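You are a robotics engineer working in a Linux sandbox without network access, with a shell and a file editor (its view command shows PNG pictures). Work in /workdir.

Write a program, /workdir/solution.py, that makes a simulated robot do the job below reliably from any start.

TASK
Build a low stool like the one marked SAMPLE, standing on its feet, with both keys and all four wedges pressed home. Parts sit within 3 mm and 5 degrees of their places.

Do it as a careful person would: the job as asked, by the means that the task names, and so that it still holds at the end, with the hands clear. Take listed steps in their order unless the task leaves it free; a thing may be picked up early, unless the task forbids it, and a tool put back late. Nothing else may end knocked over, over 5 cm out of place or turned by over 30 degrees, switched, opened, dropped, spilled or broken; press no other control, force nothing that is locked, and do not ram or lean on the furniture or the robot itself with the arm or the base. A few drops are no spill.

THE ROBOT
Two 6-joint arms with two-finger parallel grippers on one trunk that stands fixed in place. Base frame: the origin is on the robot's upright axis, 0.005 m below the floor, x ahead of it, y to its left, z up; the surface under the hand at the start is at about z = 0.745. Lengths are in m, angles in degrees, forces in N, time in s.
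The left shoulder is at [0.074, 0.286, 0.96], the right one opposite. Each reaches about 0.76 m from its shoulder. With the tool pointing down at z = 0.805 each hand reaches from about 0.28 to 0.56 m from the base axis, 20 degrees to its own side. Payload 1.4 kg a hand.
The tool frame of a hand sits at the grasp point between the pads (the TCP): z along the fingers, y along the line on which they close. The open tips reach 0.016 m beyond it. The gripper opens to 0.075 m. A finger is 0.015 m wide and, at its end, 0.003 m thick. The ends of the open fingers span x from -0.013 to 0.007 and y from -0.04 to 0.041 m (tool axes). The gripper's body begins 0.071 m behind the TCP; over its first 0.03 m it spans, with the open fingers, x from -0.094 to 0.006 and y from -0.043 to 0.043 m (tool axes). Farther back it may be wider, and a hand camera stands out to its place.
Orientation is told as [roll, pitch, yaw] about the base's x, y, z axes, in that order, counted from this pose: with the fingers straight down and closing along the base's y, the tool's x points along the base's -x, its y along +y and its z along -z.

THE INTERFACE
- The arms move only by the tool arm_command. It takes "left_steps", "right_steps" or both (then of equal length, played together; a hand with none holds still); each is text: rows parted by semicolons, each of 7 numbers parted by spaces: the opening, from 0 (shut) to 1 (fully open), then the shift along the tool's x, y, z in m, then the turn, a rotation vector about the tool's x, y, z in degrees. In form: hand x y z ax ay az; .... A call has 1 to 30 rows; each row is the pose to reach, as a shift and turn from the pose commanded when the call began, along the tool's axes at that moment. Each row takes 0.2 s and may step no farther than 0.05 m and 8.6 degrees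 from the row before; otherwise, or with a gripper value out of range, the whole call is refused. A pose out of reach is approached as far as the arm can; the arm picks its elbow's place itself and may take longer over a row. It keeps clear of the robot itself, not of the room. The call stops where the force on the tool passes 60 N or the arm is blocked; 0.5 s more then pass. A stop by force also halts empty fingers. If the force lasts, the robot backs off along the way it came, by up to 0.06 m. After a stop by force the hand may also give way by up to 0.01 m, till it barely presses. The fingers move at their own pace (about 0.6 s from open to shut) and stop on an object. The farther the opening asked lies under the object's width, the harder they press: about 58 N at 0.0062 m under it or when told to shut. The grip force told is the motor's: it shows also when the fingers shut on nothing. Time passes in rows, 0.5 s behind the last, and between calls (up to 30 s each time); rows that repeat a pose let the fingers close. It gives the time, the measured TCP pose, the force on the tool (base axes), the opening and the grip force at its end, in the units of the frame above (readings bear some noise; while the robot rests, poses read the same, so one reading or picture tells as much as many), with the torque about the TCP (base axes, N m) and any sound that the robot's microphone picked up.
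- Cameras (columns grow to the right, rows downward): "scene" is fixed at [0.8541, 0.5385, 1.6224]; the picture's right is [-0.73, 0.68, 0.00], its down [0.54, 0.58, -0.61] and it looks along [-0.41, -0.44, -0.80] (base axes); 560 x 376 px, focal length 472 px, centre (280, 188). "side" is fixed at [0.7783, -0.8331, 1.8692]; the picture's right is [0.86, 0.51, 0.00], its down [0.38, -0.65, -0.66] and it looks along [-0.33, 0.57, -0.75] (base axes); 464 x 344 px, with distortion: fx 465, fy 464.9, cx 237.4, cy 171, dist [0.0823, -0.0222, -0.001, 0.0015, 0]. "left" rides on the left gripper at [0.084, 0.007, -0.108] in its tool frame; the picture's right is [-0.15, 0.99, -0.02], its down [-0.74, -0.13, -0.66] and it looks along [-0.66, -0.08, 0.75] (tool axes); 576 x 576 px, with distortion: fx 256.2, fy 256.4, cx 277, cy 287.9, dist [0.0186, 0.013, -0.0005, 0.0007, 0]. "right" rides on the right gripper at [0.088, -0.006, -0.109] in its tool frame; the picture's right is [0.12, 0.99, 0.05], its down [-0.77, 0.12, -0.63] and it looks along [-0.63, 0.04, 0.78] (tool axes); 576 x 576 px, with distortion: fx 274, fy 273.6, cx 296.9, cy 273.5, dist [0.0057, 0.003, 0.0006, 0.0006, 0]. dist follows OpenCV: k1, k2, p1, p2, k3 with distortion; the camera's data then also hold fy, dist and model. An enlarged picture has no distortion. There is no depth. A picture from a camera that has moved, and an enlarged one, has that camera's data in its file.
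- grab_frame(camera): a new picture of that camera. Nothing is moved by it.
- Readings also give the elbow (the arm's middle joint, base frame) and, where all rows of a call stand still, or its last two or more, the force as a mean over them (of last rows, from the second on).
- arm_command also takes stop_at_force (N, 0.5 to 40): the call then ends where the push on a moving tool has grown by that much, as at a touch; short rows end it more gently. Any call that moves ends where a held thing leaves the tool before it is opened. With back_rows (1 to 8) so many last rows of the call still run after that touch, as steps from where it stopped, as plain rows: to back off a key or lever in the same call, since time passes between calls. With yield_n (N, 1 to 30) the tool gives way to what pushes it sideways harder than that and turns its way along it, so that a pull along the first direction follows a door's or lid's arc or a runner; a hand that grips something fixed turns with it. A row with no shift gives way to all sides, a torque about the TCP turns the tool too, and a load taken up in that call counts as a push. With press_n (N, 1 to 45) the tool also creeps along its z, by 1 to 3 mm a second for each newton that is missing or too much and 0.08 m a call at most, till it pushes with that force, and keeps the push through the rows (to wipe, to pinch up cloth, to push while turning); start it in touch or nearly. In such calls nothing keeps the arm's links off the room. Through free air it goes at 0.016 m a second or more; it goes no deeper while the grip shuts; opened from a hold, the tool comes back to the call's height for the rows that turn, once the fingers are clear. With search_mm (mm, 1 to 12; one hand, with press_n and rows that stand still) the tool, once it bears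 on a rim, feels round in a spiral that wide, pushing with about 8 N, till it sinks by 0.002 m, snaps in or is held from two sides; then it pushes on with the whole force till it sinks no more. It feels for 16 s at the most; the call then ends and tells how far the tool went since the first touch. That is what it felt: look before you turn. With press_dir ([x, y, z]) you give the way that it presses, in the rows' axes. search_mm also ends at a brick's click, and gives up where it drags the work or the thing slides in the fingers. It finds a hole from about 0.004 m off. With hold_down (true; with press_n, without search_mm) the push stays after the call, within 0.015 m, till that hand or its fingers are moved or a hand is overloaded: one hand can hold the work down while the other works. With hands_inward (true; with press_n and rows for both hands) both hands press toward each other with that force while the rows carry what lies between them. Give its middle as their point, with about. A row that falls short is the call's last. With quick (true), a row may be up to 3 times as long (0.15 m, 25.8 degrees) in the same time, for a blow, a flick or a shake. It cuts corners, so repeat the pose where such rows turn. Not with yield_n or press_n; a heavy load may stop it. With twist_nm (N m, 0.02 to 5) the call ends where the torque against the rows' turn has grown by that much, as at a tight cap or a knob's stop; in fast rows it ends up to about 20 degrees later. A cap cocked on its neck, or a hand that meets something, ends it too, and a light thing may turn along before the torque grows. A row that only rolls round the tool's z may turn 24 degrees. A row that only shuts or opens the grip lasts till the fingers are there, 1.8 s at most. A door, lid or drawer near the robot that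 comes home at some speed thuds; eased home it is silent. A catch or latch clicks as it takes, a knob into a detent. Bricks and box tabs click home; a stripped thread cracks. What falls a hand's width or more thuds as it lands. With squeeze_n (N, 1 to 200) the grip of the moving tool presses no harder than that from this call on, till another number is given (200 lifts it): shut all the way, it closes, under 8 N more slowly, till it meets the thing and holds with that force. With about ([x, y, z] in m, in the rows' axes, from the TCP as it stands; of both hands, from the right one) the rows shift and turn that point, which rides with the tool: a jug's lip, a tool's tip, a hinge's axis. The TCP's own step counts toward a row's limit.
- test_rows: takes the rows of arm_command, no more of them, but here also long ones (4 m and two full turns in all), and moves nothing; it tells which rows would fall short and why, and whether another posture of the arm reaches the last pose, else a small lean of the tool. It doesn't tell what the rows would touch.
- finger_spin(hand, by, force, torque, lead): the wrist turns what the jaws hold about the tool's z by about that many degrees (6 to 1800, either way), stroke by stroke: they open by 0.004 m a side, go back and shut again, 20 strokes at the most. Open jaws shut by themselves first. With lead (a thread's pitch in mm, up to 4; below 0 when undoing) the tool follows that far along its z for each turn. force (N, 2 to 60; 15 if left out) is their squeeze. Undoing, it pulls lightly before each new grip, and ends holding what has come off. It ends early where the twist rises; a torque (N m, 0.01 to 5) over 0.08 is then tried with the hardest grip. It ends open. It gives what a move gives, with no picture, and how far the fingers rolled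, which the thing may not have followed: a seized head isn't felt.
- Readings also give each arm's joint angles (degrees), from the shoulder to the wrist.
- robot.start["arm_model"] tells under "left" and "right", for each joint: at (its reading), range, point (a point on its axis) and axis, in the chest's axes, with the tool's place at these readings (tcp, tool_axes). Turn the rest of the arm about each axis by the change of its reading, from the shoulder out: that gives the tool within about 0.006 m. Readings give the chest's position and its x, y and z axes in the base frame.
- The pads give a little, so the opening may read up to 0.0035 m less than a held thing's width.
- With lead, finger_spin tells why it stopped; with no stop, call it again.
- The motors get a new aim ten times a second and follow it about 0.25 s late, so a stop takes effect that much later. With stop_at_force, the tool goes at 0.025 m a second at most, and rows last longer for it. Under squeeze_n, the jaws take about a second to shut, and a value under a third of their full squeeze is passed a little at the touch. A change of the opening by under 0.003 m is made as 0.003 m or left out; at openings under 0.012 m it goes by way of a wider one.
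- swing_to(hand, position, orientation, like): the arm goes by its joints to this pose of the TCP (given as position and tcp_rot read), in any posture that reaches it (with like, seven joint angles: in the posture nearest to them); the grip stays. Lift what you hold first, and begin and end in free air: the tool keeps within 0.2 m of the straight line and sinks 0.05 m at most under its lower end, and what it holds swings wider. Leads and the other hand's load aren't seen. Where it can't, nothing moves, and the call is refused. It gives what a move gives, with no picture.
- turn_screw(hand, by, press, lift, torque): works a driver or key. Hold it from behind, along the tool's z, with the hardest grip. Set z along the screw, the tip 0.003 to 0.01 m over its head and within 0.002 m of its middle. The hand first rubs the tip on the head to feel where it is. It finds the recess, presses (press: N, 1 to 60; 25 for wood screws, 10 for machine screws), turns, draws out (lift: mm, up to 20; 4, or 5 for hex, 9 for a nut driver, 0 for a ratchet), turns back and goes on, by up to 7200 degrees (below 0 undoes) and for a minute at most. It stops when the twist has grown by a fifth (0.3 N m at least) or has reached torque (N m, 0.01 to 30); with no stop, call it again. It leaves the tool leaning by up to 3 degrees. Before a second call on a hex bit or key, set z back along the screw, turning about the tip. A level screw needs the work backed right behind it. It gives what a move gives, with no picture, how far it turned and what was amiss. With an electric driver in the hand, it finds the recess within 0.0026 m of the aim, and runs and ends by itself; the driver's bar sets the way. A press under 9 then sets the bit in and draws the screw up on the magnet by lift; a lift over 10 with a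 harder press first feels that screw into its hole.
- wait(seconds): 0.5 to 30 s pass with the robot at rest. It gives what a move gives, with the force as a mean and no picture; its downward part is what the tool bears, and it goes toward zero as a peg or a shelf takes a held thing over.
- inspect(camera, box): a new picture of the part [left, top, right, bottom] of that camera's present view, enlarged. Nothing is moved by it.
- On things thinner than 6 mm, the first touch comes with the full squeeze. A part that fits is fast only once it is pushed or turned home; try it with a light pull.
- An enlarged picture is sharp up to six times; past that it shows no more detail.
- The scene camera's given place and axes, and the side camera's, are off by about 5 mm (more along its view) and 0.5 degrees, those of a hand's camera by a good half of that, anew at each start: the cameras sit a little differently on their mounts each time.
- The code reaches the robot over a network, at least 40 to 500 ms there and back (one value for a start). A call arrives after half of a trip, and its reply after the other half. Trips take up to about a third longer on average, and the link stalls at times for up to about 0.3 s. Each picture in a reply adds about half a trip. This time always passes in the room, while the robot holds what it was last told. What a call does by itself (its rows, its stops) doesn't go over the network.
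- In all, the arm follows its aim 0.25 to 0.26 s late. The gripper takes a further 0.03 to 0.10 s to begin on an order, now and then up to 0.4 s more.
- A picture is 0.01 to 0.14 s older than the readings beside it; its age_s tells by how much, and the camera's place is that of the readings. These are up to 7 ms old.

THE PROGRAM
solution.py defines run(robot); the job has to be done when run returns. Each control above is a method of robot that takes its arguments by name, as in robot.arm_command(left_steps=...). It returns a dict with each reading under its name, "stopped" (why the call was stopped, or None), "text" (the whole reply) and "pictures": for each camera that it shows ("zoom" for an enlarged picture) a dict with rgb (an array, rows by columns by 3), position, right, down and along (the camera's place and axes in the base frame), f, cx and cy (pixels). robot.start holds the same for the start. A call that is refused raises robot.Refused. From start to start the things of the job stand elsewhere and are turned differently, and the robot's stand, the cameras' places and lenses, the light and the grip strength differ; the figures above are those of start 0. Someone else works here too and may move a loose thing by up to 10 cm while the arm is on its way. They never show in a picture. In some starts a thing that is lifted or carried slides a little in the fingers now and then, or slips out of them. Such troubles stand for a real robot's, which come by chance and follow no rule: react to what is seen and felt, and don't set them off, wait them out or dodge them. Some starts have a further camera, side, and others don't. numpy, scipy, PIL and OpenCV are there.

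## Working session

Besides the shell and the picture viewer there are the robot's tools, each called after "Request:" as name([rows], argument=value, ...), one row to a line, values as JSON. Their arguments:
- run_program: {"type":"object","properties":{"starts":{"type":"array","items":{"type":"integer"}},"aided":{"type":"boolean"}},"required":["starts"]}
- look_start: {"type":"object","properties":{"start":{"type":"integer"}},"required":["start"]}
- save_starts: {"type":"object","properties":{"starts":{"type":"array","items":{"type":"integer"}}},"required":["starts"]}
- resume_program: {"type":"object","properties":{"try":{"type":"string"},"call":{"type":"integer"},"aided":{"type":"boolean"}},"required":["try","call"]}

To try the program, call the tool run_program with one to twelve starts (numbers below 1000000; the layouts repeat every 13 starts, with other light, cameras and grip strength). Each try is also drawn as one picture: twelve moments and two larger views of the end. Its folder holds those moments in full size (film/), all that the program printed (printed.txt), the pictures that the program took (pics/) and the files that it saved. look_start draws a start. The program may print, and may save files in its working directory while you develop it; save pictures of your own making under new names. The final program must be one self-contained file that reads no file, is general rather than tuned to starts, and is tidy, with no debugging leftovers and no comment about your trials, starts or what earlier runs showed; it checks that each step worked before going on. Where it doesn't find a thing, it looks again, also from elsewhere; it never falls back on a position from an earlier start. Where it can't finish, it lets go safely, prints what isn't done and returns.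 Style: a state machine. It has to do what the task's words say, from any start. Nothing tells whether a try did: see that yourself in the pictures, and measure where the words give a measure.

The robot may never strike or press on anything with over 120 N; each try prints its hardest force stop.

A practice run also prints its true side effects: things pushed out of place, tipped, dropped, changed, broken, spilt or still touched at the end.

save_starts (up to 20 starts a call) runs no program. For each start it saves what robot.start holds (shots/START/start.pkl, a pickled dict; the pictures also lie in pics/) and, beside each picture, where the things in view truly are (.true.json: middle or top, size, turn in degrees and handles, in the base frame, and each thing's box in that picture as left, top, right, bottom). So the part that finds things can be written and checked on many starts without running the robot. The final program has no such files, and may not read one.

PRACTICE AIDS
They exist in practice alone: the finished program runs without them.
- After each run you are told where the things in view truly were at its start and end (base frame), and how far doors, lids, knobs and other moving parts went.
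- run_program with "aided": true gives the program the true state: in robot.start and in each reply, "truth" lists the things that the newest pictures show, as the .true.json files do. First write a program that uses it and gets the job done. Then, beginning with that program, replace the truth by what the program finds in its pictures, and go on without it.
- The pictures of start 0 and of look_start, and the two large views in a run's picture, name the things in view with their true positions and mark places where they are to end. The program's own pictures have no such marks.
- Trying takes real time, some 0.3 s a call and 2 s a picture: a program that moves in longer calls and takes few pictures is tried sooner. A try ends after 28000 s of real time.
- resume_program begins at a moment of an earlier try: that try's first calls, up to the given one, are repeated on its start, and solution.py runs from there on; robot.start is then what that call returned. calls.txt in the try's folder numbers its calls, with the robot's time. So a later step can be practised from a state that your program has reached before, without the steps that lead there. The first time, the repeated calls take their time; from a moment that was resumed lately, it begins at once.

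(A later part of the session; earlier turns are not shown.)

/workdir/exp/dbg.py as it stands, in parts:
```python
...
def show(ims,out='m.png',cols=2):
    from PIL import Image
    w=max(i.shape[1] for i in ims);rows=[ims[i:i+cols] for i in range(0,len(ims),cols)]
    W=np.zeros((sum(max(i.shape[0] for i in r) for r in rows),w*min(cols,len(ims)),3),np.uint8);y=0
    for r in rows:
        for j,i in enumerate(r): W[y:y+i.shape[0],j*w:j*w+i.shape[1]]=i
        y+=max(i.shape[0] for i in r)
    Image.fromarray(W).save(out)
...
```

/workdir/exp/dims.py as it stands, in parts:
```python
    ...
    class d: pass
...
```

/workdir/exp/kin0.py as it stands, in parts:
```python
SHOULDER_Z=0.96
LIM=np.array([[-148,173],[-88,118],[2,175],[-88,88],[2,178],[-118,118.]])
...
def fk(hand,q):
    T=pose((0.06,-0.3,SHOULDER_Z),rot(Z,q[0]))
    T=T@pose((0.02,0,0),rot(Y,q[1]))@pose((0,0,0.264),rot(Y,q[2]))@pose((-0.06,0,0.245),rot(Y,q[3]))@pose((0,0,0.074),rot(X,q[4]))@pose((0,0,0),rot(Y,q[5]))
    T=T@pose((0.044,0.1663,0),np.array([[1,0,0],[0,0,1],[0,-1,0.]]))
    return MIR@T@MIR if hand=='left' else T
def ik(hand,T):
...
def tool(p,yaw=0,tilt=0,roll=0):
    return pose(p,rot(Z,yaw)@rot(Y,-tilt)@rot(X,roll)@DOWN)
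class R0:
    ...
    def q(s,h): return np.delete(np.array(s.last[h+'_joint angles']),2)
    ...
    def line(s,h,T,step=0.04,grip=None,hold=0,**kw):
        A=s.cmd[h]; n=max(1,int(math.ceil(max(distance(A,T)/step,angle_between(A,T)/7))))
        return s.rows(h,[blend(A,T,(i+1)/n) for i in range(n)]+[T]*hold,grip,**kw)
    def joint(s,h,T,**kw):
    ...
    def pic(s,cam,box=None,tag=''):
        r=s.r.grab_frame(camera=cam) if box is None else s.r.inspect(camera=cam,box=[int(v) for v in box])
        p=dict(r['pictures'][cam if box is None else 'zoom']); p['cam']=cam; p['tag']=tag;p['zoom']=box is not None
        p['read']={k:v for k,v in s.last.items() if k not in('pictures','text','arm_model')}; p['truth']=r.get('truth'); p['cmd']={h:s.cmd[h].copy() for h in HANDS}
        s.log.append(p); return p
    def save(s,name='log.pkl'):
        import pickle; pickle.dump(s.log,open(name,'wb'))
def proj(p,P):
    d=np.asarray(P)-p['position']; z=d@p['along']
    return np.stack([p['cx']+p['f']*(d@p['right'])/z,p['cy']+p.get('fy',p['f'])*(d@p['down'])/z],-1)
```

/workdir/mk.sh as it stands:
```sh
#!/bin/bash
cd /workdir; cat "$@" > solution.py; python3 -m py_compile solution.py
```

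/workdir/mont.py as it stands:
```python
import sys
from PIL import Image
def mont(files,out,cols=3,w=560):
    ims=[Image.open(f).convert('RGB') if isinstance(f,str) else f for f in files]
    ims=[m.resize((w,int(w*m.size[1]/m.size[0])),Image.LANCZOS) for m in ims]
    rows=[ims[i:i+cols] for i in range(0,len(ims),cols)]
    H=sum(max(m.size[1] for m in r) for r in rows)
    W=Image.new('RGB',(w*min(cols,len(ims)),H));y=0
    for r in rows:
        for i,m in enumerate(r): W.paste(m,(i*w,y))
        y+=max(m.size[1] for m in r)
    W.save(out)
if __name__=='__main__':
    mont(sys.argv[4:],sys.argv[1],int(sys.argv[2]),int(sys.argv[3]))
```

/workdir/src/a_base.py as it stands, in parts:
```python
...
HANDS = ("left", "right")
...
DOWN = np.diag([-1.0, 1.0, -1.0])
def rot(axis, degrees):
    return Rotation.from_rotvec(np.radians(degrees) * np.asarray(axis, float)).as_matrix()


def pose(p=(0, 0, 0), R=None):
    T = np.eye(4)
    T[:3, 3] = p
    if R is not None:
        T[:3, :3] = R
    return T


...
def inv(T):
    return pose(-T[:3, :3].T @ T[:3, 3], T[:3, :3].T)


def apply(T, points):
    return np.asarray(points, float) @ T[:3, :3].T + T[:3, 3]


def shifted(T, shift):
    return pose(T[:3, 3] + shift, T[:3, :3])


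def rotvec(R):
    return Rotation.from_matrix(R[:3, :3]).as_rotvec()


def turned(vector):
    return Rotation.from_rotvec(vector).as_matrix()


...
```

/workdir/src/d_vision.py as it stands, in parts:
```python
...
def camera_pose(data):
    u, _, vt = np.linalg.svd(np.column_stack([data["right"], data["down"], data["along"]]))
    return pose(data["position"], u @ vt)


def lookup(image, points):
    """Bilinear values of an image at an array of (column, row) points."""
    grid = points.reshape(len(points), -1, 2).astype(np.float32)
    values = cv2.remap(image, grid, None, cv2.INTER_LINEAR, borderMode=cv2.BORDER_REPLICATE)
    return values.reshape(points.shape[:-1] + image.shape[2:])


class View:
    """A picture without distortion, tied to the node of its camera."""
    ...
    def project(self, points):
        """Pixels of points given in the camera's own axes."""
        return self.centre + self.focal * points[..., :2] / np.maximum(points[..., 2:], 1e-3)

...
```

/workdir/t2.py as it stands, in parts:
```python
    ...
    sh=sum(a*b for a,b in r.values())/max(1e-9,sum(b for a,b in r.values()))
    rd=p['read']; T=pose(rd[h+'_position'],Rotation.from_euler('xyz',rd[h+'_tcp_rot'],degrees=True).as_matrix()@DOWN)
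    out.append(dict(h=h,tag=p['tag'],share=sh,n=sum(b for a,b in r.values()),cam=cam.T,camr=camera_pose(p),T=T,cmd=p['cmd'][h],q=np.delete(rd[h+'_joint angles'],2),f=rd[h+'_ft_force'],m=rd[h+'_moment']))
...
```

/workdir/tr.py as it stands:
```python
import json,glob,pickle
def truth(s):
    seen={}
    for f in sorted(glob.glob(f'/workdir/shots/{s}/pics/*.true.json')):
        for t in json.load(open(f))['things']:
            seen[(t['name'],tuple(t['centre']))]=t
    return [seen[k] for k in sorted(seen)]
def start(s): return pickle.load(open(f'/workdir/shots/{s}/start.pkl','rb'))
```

```bash
cd /workdir; cat > t4.py <<'EOF'
from t1 import *
from scipy.optimize import least_squares
def frames(q):
    T=pose((0.06,-0.3,SHOULDER_Z),rot(Z,q[0]));F=[T]
    for p,a,v in (((0.02,0,0),Y,q[1]),((0,0,0.264),Y,q[2]),((-0.06,0,0.245),Y,q[3]),((0,0,0.074),X,q[4]),((0,0,0),Y,q[5])):
        T=T@pose(p,rot(a,v));F.append(T)
    return F
AX=[Z,Y,Y,Y,X,Y]
def grav(q):
    F=frames(q); ms=[(1,1.5,(0,0,0.13)),(2,1.0,(-0.05,0,0.12)),(3,0.45,(0,0,0.05)),(4,0.35,(0,0.0,0)),(5,0.7,(0.01,0.07,0))]
    return np.array([sum(np.cross(apply(F[k],c)-F[j][:3,3],[0,0,-9.81*m])@(F[j][:3,:3]@AX[j]) for k,m,c in ms if k>=j) for j in range(6)])
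O=pickle.load(open(f'runs/{sys.argv[1]}/cams.pkl','rb'))
LIM*=1.2; LIM[2,0]=-10
for h in HANDS:
    S=[o for o in O if o['h']==h and o['share']>0.8 and o['tag']=='rand']
    for o in S: o['qr']=ik(h,o['T']); o['g']=grav(o['qr']); o['d']=o['qr']-ik(h,o['cmd'])
    def res(x,mode):
        r=[]
        for o in S:
            dq=x[:6]+(x[12:18]*o['g'] if mode>0 else 0)+(x[18:24]*np.clip(o['d']/np.array([.12,.2,.25,.55,.65,.7]),-1,1) if mode>1 else 0)
            C=fk(h,o['qr']+dq)@inv(o['T'])@o['camr']@pose(x[6:9]/1000,turned(np.radians(x[9:12])))
            E=inv(C)@o['cam']; r.append(np.r_[E[:3,3]*1000,np.degrees(rotvec(E))*5])
        return np.r_[np.ravel(r),x[6:9]/10,x[9:12],x[12:]/3]
    for mode in (0,1,2):
        x=least_squares(res,np.zeros(24),args=(mode,)).x; r=res(x,mode)[:6*len(S)].reshape(-1,6)
        print(h,mode,'rms',r.std(0)/[1,1,1,5,5,5],'off',x[:6],'mount',x[6:12],'\n    g',x[12:18],'bl',x[18:])
    print('read-cmd mean',np.mean([o['d'] for o in S],0),'sd',np.std([o['d'] for o in S],0), 'g',np.mean([o['g'] for o in S],0),np.std([o['g'] for o in S],0))
EOF
python3 t4.py 005_start0; python3 -c "
import pickle
from PIL import Image
from mont import mont
L=pickle.load(open('runs/005_start0/log.pkl','rb'))
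H=[p for p in L if p['tag']=='hand']
mont([Image.fromarray(p['rgb']) for p in H[0::2]+H[1::2]],'m.png',3,576)"
```

```text
left 0 rms [1.69 1.18 1.14 0.37 0.53 0.53] off [-0.67  0.43  0.28  0.51 -0.79 -0.29] mount [-0.14  4.14  1.85 -0.22  0.09 -0.23] 
    g [0. 0. 0. 0. 0. 0.] bl [0. 0. 0. 0. 0. 0.]
left 1 rms [1.6  1.23 1.05 0.23 0.5  0.46] off [-0.67  0.54 -0.39  1.01 -0.93 -0.21] mount [ 0.23  1.94  3.58 -0.52  0.06 -0.16] 
    g [ 0.   -0.01  0.    1.1   3.77  3.81] bl [0. 0. 0. 0. 0. 0.]
left 2 rms [1.08 1.1  0.93 0.18 0.29 0.28] off [-0.71  0.16 -0.66  1.04 -0.82 -0.22] mount [ 0.15  0.94  3.02 -0.18  0.04 -0.17] 
    g [-0.    0.05  0.    0.9   1.15 -0.44] bl [-0.02  0.06 -0.19  0.1   0.17  0.56]
read-cmd mean [ 0.08 -0.07  0.14 -0.09  0.03 -0.08] sd [0.18 0.46 0.68 1.26 1.07 1.62] g [ 0.    7.22  5.15  0.26  0.01 -0.  ] [0.   2.1  0.24 0.26 0.09 0.01]
right 0 rms [1.16 1.08 1.55 0.35 0.54 0.4 ] off [-0.43 -0.4   1.16 -1.21 -1.98 -3.18] mount [-1.02  4.2  -4.21  0.13 -0.04  0.28] 
    g [0. 0. 0. 0. 0. 0.] bl [0. 0. 0. 0. 0. 0.]
right 1 rms [1.19 0.91 1.61 0.32 0.53 0.39] off [-0.43 -0.29  3.21 -1.18 -2.   -3.32] mount [-0.63  3.47 -3.49  0.06 -0.15  0.37] 
    g [ 0.   -0.02 -0.43  0.98  1.08  0.31] bl [0. 0. 0. 0. 0. 0.]
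right 2 rms [0.96 0.9  1.45 0.29 0.23 0.31] off [-0.42 -0.38  2.79 -1.04 -1.94 -3.24] mount [-0.83  3.2  -3.17 -0.05 -0.04  0.3 ] 
    g [ 0.    0.   -0.38  0.79  0.21  0.65] bl [-0.06  0.07  0.06  0.26  0.25  0.49]
read-cmd mean [ 0.   -0.04  0.24 -0.11  0.12  0.1 ] sd [0.24 0.59 0.97 1.41 1.14 1.63] g [0.   6.22 5.19 0.24 0.03 0.  ] [0.   2.58 0.27 0.25 0.1  0.01]
```

View /workdir/m.png

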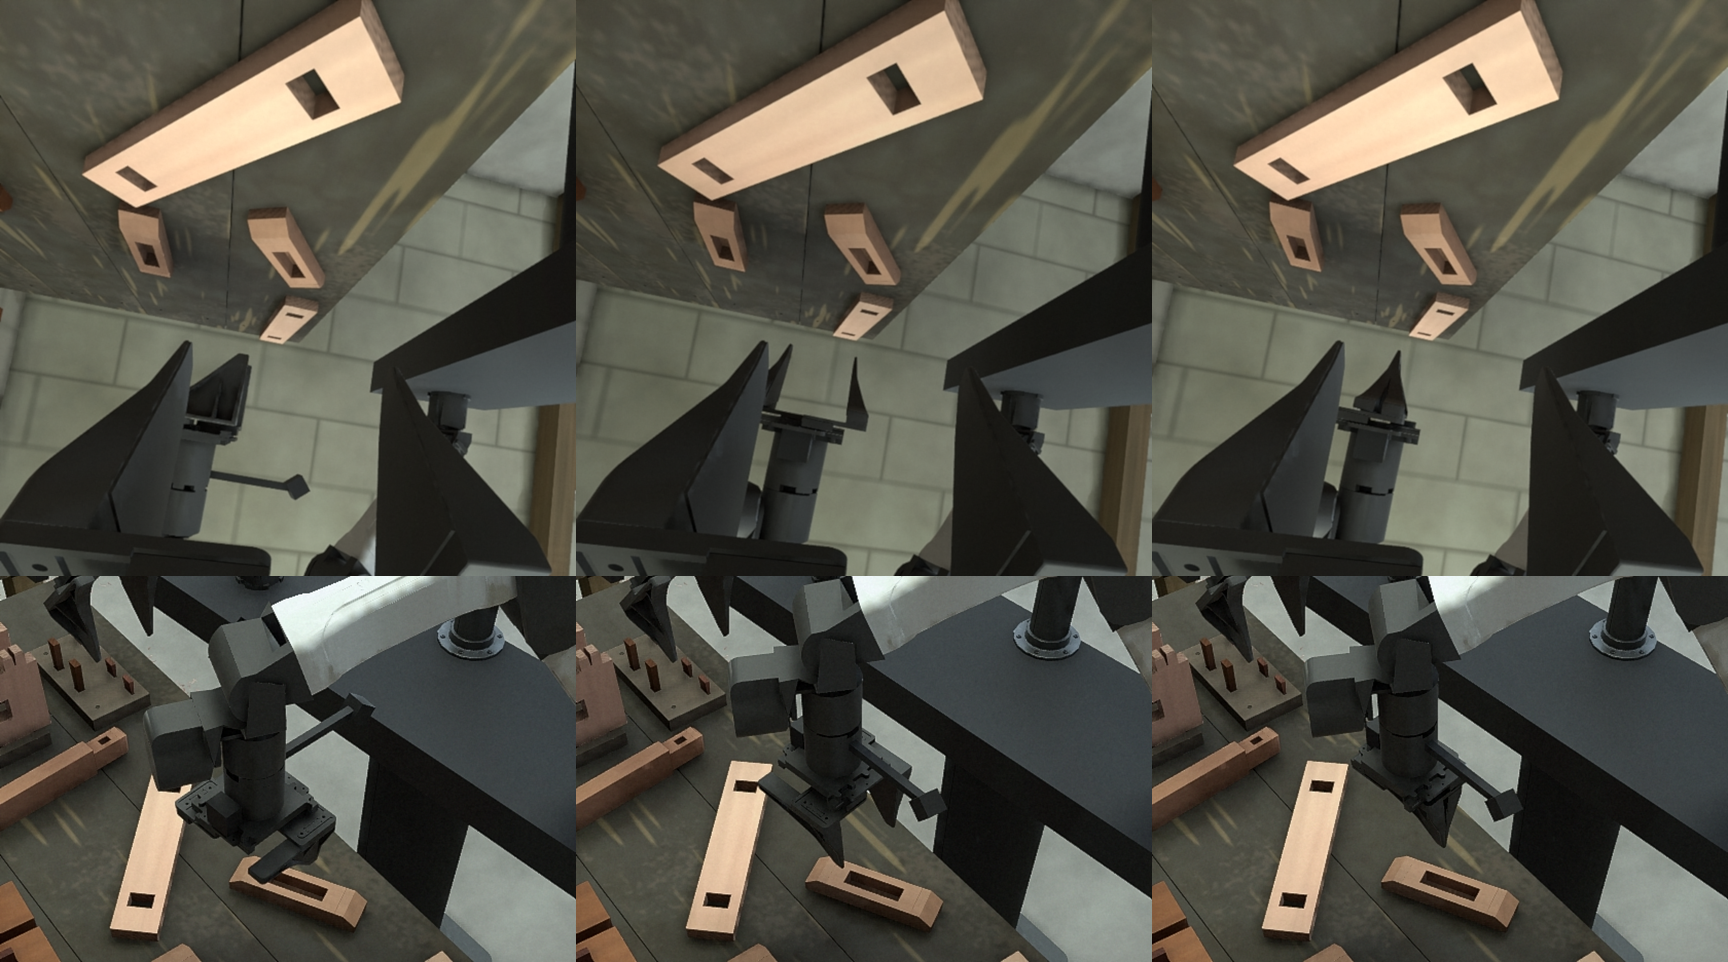

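```bash
cd /workdir; cat > exp/e3.py <<'EOF'
def run(robot):
    r=R0(robot)
    r.joint('right',tool((0.3,-0.35,1.0),0,10))
    for yaw,gr in ((0,0),(-90,1),(-90,0),(90,1)):
        r.joint('left',tool((0.38,0.12,0.90),yaw,0)); r.line('left',r.cmd['left'],grip=gr,hold=5)
        if yaw==0: r.joint('right',tool((0.38,-0.20,0.955),90,60)); r.line('right',r.cmd['right'],hold=5)
        r.pic('right',[60,0,520,400],tag='wide')
        p=r.log[-1]; u=proj(p,apply(r.T('left'),(-0.01,0,-0.07))); r.pic('right',[u[0]-70,u[1]-70,u[0]+70,u[1]+70],tag='hand')
    r.joint('right',tool((0.3,-0.35,1.0),0,10))
    b=[t for t in robot.start['truth'] if t['name']=='seat board'][1]
    for gr in (1,0.5,0):
        T=tool((b['centre'][0],b['centre'][1]+0.0,0.79),b['yaw']-90,0); T=T@pose((0.025,0,0))
        if gr==1: r.joint('left',shifted(T,(0,0,0.1)))
        r.line('left',T,grip=gr,hold=5); r.pic('left',[170,180,390,400],tag='tip')
    r.line('left',shifted(T,(0,0,0.15)))
    r.save()
EOF
./mk.sh src/a_base.py exp/kin0.py exp/e3.py; python3 -c "
from solution import *
print(ik('right',tool((0.38,-0.20,0.955),90,60)),ik('left',tool((0.38,0.12,0.90),90,0)))"
```

```text
[ -3.93646479  14.47945931 104.42074587  67.88075111  30.23330406
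 -97.83611413] [ 23.02549201  18.83753116 100.93101999  60.23144885  90.
 113.02549201]
```

Request:
run_program(starts=[0], aided=true)

```text
start 0: the program ran to its end; ended at 43 s after 28 calls; force stops 0; side effects: none; picture: runs/006_start0/film.png
truly, at the start (base frame, m): stool stretcher middle [0.498, -0.254, 0.767], turned 179.0 degrees; stool end middle [0.473, -0.36, 0.822], turned -96.0 degrees; stool foot middle [0.365, 0.092, 0.757], turned -157.0 degrees; seat board middle [0.44, -0.082, 0.754], turned 40.0 degrees; tusk key middle [0.341, -0.376, 0.78], turned -96.0 degrees; stool end middle [0.465, -0.439, 0.822], turned -96.0 degrees; stool foot middle [0.546, 0.133, 0.757], turned 173.0 degrees; seat board middle [0.358, 0.399, 0.754], turned 81.0 degrees; tusk key middle [0.334, -0.435, 0.78], turned -96.0 degrees; tenon wedge middle [0.291, -0.324, 0.771], turned -96.0 degrees; tenon wedge middle [0.286, -0.371, 0.771], turned -96.0 degrees; tenon wedge middle [0.281, -0.418, 0.771], turned -96.0 degrees; tenon wedge middle [0.276, -0.466, 0.771], turned -96.0 degrees
truly, at the end (base frame, m): stool stretcher middle [0.498, -0.254, 0.767], turned 179.0 degrees; stool end middle [0.473, -0.36, 0.822], turned -96.0 degrees; stool foot middle [0.365, 0.092, 0.757], turned -157.0 degrees; seat board middle [0.44, -0.082, 0.754], turned 40.0 degrees; tusk key middle [0.341, -0.376, 0.78], turned -96.0 degrees; stool end middle [0.465, -0.439, 0.822], turned -96.0 degrees; stool foot middle [0.546, 0.133, 0.757], turned 173.0 degrees; seat board middle [0.358, 0.399, 0.754], turned 81.0 degrees; tusk key middle [0.334, -0.435, 0.78], turned -96.0 degrees; tenon wedge middle [0.291, -0.324, 0.771], turned -96.0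 degrees; tenon wedge middle [0.286, -0.371, 0.771], turned -96.0 degrees; tenon wedge middle [0.281, -0.418, 0.771], turned -96.0 degrees; tenon wedge middle [0.276, -0.466, 0.771], turned -96.0 degrees
```

```bash
cd /workdir; cat > t5.py <<'EOF'
from t1 import *
L=pickle.load(open('runs/006_start0/log.pkl','rb'))
def rd(p,h): r=p['read']; return pose(r[h+'_position'],Rotation.from_euler('xyz',r[h+'_tcp_rot'],degrees=True).as_matrix()@DOWN)
cal={'left':([-0.71,0.16,-0.66,1.04,-0.82,-0.22],[0.15,0.94,3.02]),'right':([-0.43,-0.4,1.16,-1.21,-1.98,-3.18],[-1,3.5,-3.5])}
def true(p,h): return fk(h,ik(h,rd(p,h))+cal[h][0])
ims=[]
def grid(im,k,a0,b0):
    im=(255*(im/255.)**0.55).astype(np.uint8).copy()
    for a in range(int(a0//10*10),200,10):
        x=int((a-a0)*k)
        if 0<=x<im.shape[1]:
            im[::3,x]=(255,255,0) if a%50 else (255,0,0)
            if a%20==0: cv2.putText(im,str(a),(x-8,12),0,0.4,(0,0,255))
    for b in range(int(b0//10*10),200,10):
        y=int((b-b0)*k)
        if 0<=y<im.shape[0]:
            im[y,::3]=(255,255,0) if b%50 else (255,0,0)
            if b%20==0: cv2.putText(im,str(b),(0,y+4),0,0.4,(0,0,255))
    return im
for p,ax in zip([p for p in L if p['tag']=='hand'],(0,1,1,1)):
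    C=true(p,'right')@inv(rd(p,'right'))@camera_pose(p)@pose(np.array(cal['right'][1])/1000)
    M=inv(C)@true(p,'left'); print(inv(M)[:3,3])
    k=3.5; a0,b0=(-115,-140) if ax==0 else (-75,-140); a,b=np.meshgrid(a0+np.arange(780 if ax==0 else 525)/k,b0+np.arange(560)/k)
    P=np.zeros(a.shape+(3,)); P[...,ax]=a/1000; P[...,2]=b/1000
    v=View(p,None); ims.append(grid(lookup(v.rgb,v.project(apply(M,P))),k,a0,b0))
show([np.hstack([ims[0],ims[2]]),np.hstack([ims[1],ims[3]])],cols=1)
from mont import mont
from PIL import Image
mont([Image.fromarray(p['rgb']) for p in L if p['tag']=='tip'],'m2.png',3,500)
EOF
python3 t5.py
```

```text
[-0.   -0.47 -0.03]
[-0.46  0.   -0.03]
[-0.46  0.   -0.03]
[ 0.46 -0.01 -0.03]
```

View /workdir/m.png

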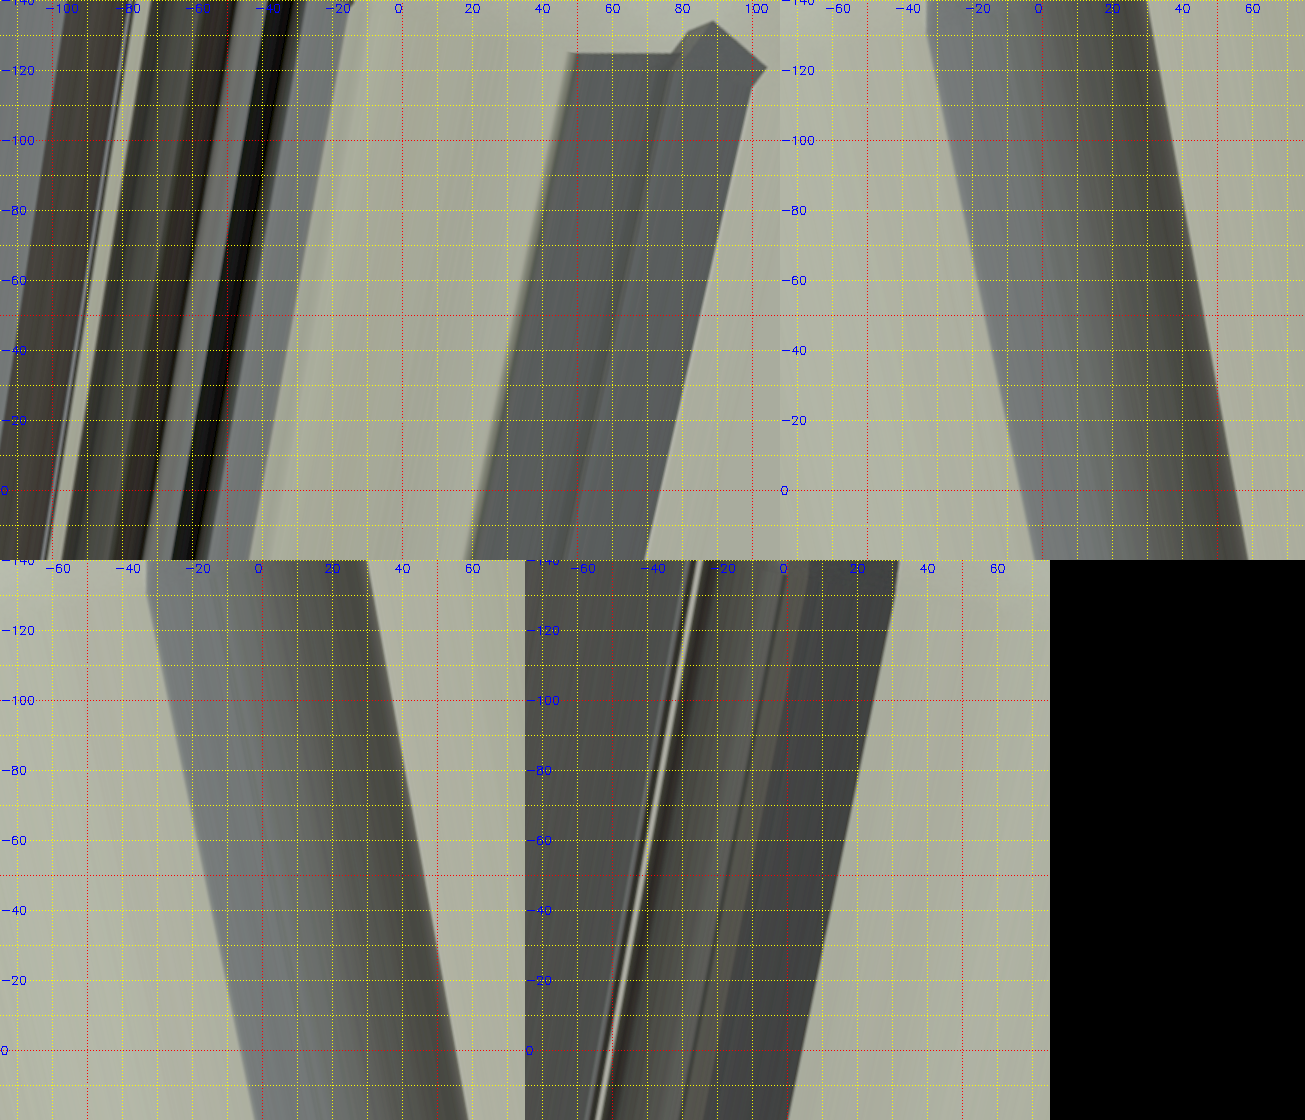

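View /workdir/m2.png

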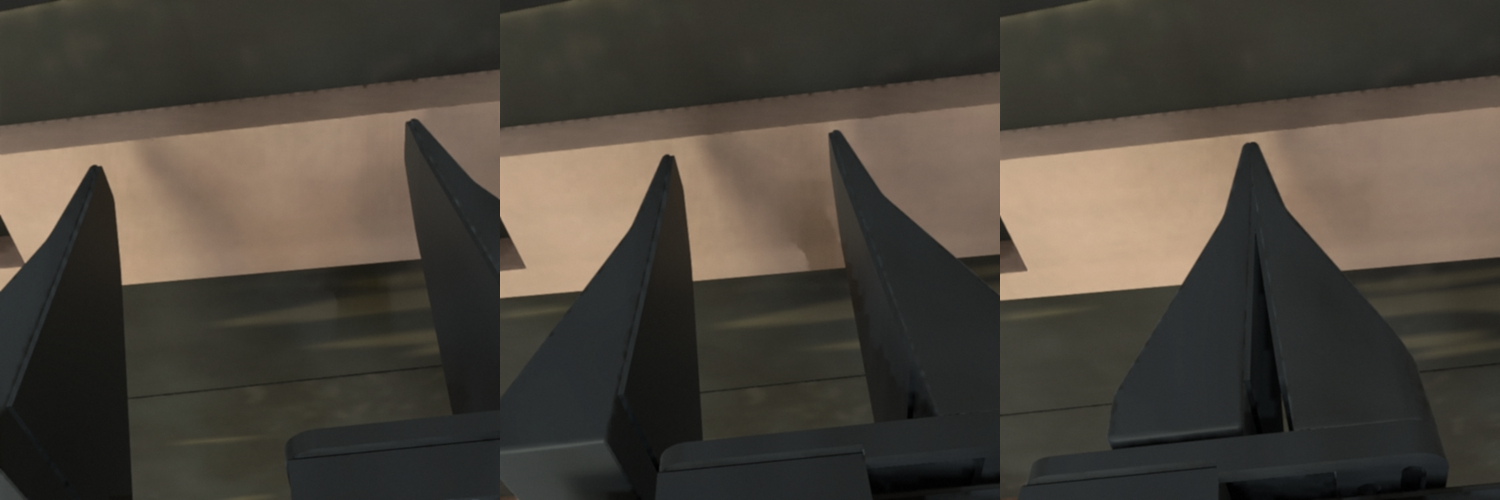

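```bash
cd /workdir; python3 -c "
import pickle
from PIL import Image
from mont import mont
L=pickle.load(open('runs/006_start0/log.pkl','rb'))
mont([Image.fromarray(p['rgb']) for p in L[:4]],'m.png',4,300)
for p in L[:4]: print(p['f'],p['cx'],p['cy'],p['read']['left_position'],p['read']['right_position'],p['read']['right_tcp_rot'])"
```

```text
345.1 296.9 378.0 [0.3784, 0.1219, 0.8986] [0.3786, -0.2017, 0.9543] [0.7, -59.2, 89.2]
1128.1 341.1 -38.9 [0.3784, 0.1219, 0.8986] [0.3786, -0.2017, 0.9543] [0.7, -59.2, 89.2]
345.1 296.9 378.0 [0.3782, 0.12, 0.8995] [0.3786, -0.2017, 0.9543] [0.7, -59.2, 89.3]
1128.1 308.1 -47.1 [0.3782, 0.12, 0.8995] [0.3786, -0.2017, 0.9543] [0.7, -59.2, 89.3]
```

View /workdir/m.png

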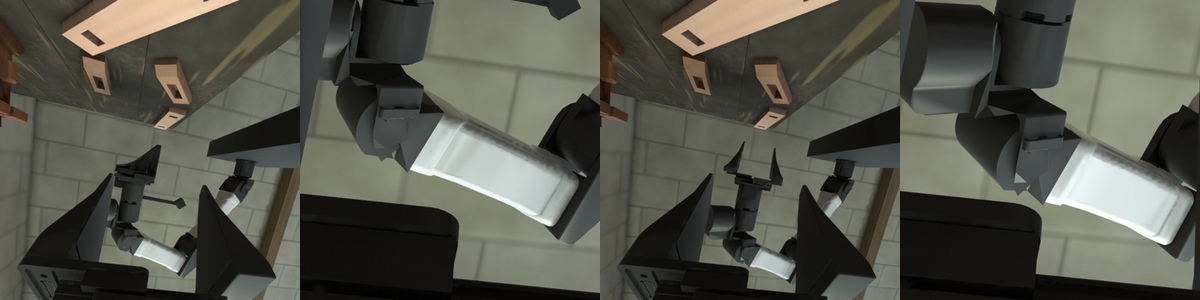

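```bash
cd /workdir; python3 - <<'EOF'
s=open('exp/e3.py').read()
s=s.replace("r.pic('right',[60,0,520,400],tag='wide')","r.pic('right',tag='wide')").replace("(-0.01,0,-0.07)","(-0.0,0,-0.06)").replace("[u[0]-70,u[1]-70,u[0]+70,u[1]+70]","[u[0]-75,u[1]-75,u[0]+75,u[1]+75]")
open('exp/e3.py','w').write(s)
EOF
./mk.sh src/a_base.py exp/kin0.py exp/e3.py
```

```text
(no output)
```

Request:
run_program(starts=[0], aided=true)

```text
start 0: the program ran to its end; ended at 43 s after 28 calls; force stops 0; side effects: none; picture: runs/007_start0/film.png
truly, at the start (base frame, m): stool stretcher middle [0.498, -0.254, 0.767], turned 179.0 degrees; stool end middle [0.473, -0.36, 0.822], turned -96.0 degrees; stool foot middle [0.365, 0.092, 0.757], turned -157.0 degrees; seat board middle [0.44, -0.082, 0.754], turned 40.0 degrees; tusk key middle [0.341, -0.376, 0.78], turned -96.0 degrees; stool end middle [0.465, -0.439, 0.822], turned -96.0 degrees; stool foot middle [0.546, 0.133, 0.757], turned 173.0 degrees; seat board middle [0.358, 0.399, 0.754], turned 81.0 degrees; tusk key middle [0.334, -0.435, 0.78], turned -96.0 degrees; tenon wedge middle [0.291, -0.324, 0.771], turned -96.0 degrees; tenon wedge middle [0.286, -0.371, 0.771], turned -96.0 degrees; tenon wedge middle [0.281, -0.418, 0.771], turned -96.0 degrees; tenon wedge middle [0.276, -0.466, 0.771], turned -96.0 degrees
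truly, at the end (base frame, m): stool stretcher middle [0.498, -0.254, 0.767], turned 179.0 degrees; stool end middle [0.473, -0.36, 0.822], turned -96.0 degrees; stool foot middle [0.365, 0.092, 0.757], turned -157.0 degrees; seat board middle [0.44, -0.082, 0.754], turned 40.0 degrees; tusk key middle [0.341, -0.376, 0.78], turned -96.0 degrees; stool end middle [0.465, -0.439, 0.822], turned -96.0 degrees; stool foot middle [0.546, 0.133, 0.757], turned 173.0 degrees; seat board middle [0.358, 0.399, 0.754], turned 81.0 degrees; tusk key middle [0.334, -0.435, 0.78], turned -96.0 degrees; tenon wedge middle [0.291, -0.324, 0.771], turned -96.0 degrees; tenon wedge middle [0.286, -0.371, 0.771], turned -96.0 degrees; tenon wedge middle [0.281, -0.418, 0.771], turned -96.0 degrees; tenon wedge middle [0.276, -0.466, 0.771], turned -96.0 degrees
```

```bash
cd /workdir; sed -i 's/006_start0/007_start0/' t5.py; ls runs; python3 t5.py
```

```text
002_start0
004_start0
005_start0
006_start0
007_start0
[-0.   -0.47 -0.03]
[-0.46  0.   -0.03]
[-0.46  0.   -0.03]
[ 0.46 -0.01 -0.03]
```

View /workdir/m.png

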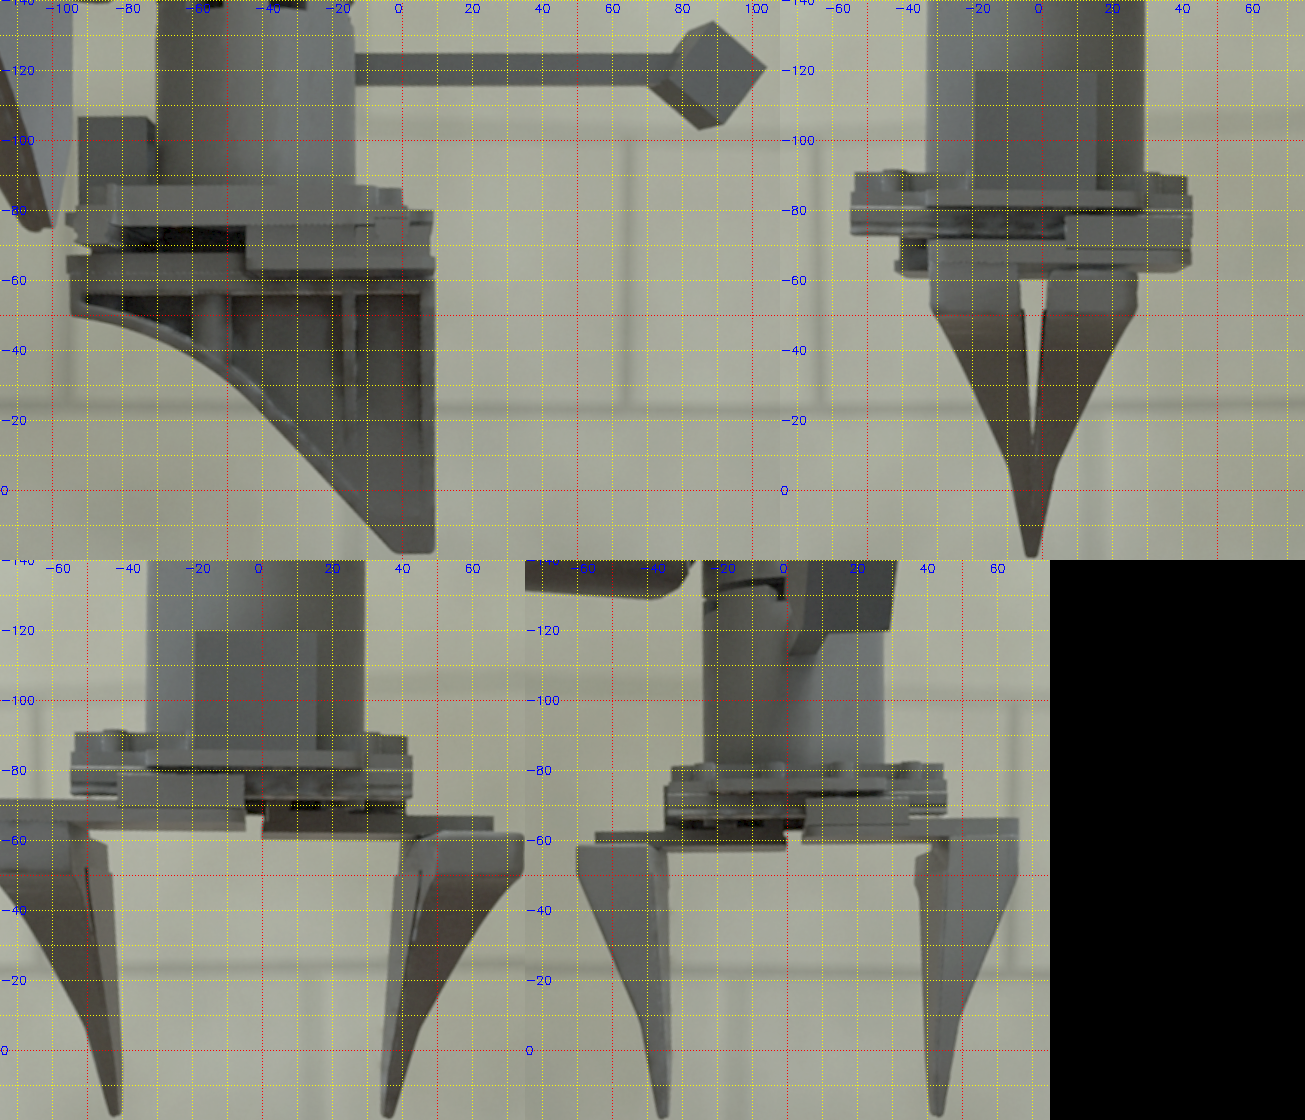

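```bash
cd /workdir
cat > t6.py <<'EOF'
from t1 import *
exec(open('t4.py').read().split('O=pickle')[0].split('least_squares\n')[1])
O=pickle.load(open('runs/005_start0/cams.pkl','rb'))
LIM*=1.2; LIM[2,0]=-10
def jac(q):
    F=frames(q); p=fk('right',q)[:3,3]
    return np.array([np.r_[np.cross(F[j][:3,:3]@AX[j],p-F[j][:3,3]),F[j][:3,:3]@AX[j]] for j in range(6)]).T
S=O[:60]; tau=np.array([jac(ik('right',o['T'])).T@np.r_[o['f'],o['m']] for o in S]); d=np.array([ik('right',o['T'])-ik('right',o['cmd']) for o in S])
for j in range(6):
    print(j,'tau',tau[12:25,j]); print('   d',d[12:25,j]); a=np.polyfit(np.diff(np.radians(d[:,j])),np.diff(tau[:,j]),1); print('   K',a,np.corrcoef(np.diff(d[:,j]),np.diff(tau[:,j]))[0,1])
EOF
python3 t6.py
```

```text
0 tau [ 0.26  0.02  0.1  -0.08  0.18  0.37  0.33  0.23 -0.35  0.02 -0.11 -0.44  0.05]
   d [-0.06  0.06  0.1   0.16  0.16  0.12  0.15 -0.02  0.09  0.07  0.01 -0.15  0.23]
   K [-3.87  0.  ] -0.029363868665555258
1 tau [ 0.88 -0.23  0.2  -0.57 -0.15 -0.46 -0.19  0.25  0.8   0.64  0.66  0.69  0.97]
   d [ 0.12  0.09  0.21  0.44  0.04  0.13  0.03 -0.1  -0.08 -0.13  0.24  0.22  0.19]
   K [-7.17  0.  ] -0.04783929674960235
2 tau [ 0.83 -1.25 -0.13 -1.19 -0.66 -0.39 -0.59  1.25  1.69  1.76  0.96  0.5   1.26]
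   d [ 0.28 -0.02 -0.23 -0.54 -0.23 -0.45 -0.12  0.08 -0.01  0.13 -0.08  0.13  0.1 ]
   K [44.18 -0.01] 0.17020630681816318
3 tau [ 0.18 -1.04 -0.29 -0.73 -0.49  0.01 -0.36  1.02  1.06  1.25  0.43 -0.03  0.49]
   d [-0.64 -0.6  -0.38 -0.31  0.67  0.82  0.64  0.77  0.8   0.69 -0.27 -0.44 -0.35]
   K [54.4 -0. ] 0.6219878101902917
4 tau [-0.08  0.02  0.04  0.07  0.01 -0.21 -0.21 -0.12  0.09 -0.04 -0.    0.16 -0.  ]
   d [ 0.49  0.67  0.62  0.74  0.83 -0.23 -0.64 -0.87 -0.44 -0.48 -0.66  0.15  0.88]
   K [ 4.64 -0.  ] 0.28017313717318154
5 tau [ 0.01  0.   -0.06 -0.02 -0.03  0.01  0.09  0.02  0.01  0.05  0.    0.   -0.02]
   d [-0.64 -0.42 -0.82 -0.72 -0.55 -0.79  0.64  0.58  0.98  0.93  0.68  0.78 -0.3 ]
   K [1.88 0.  ] 0.41018985629122645
```

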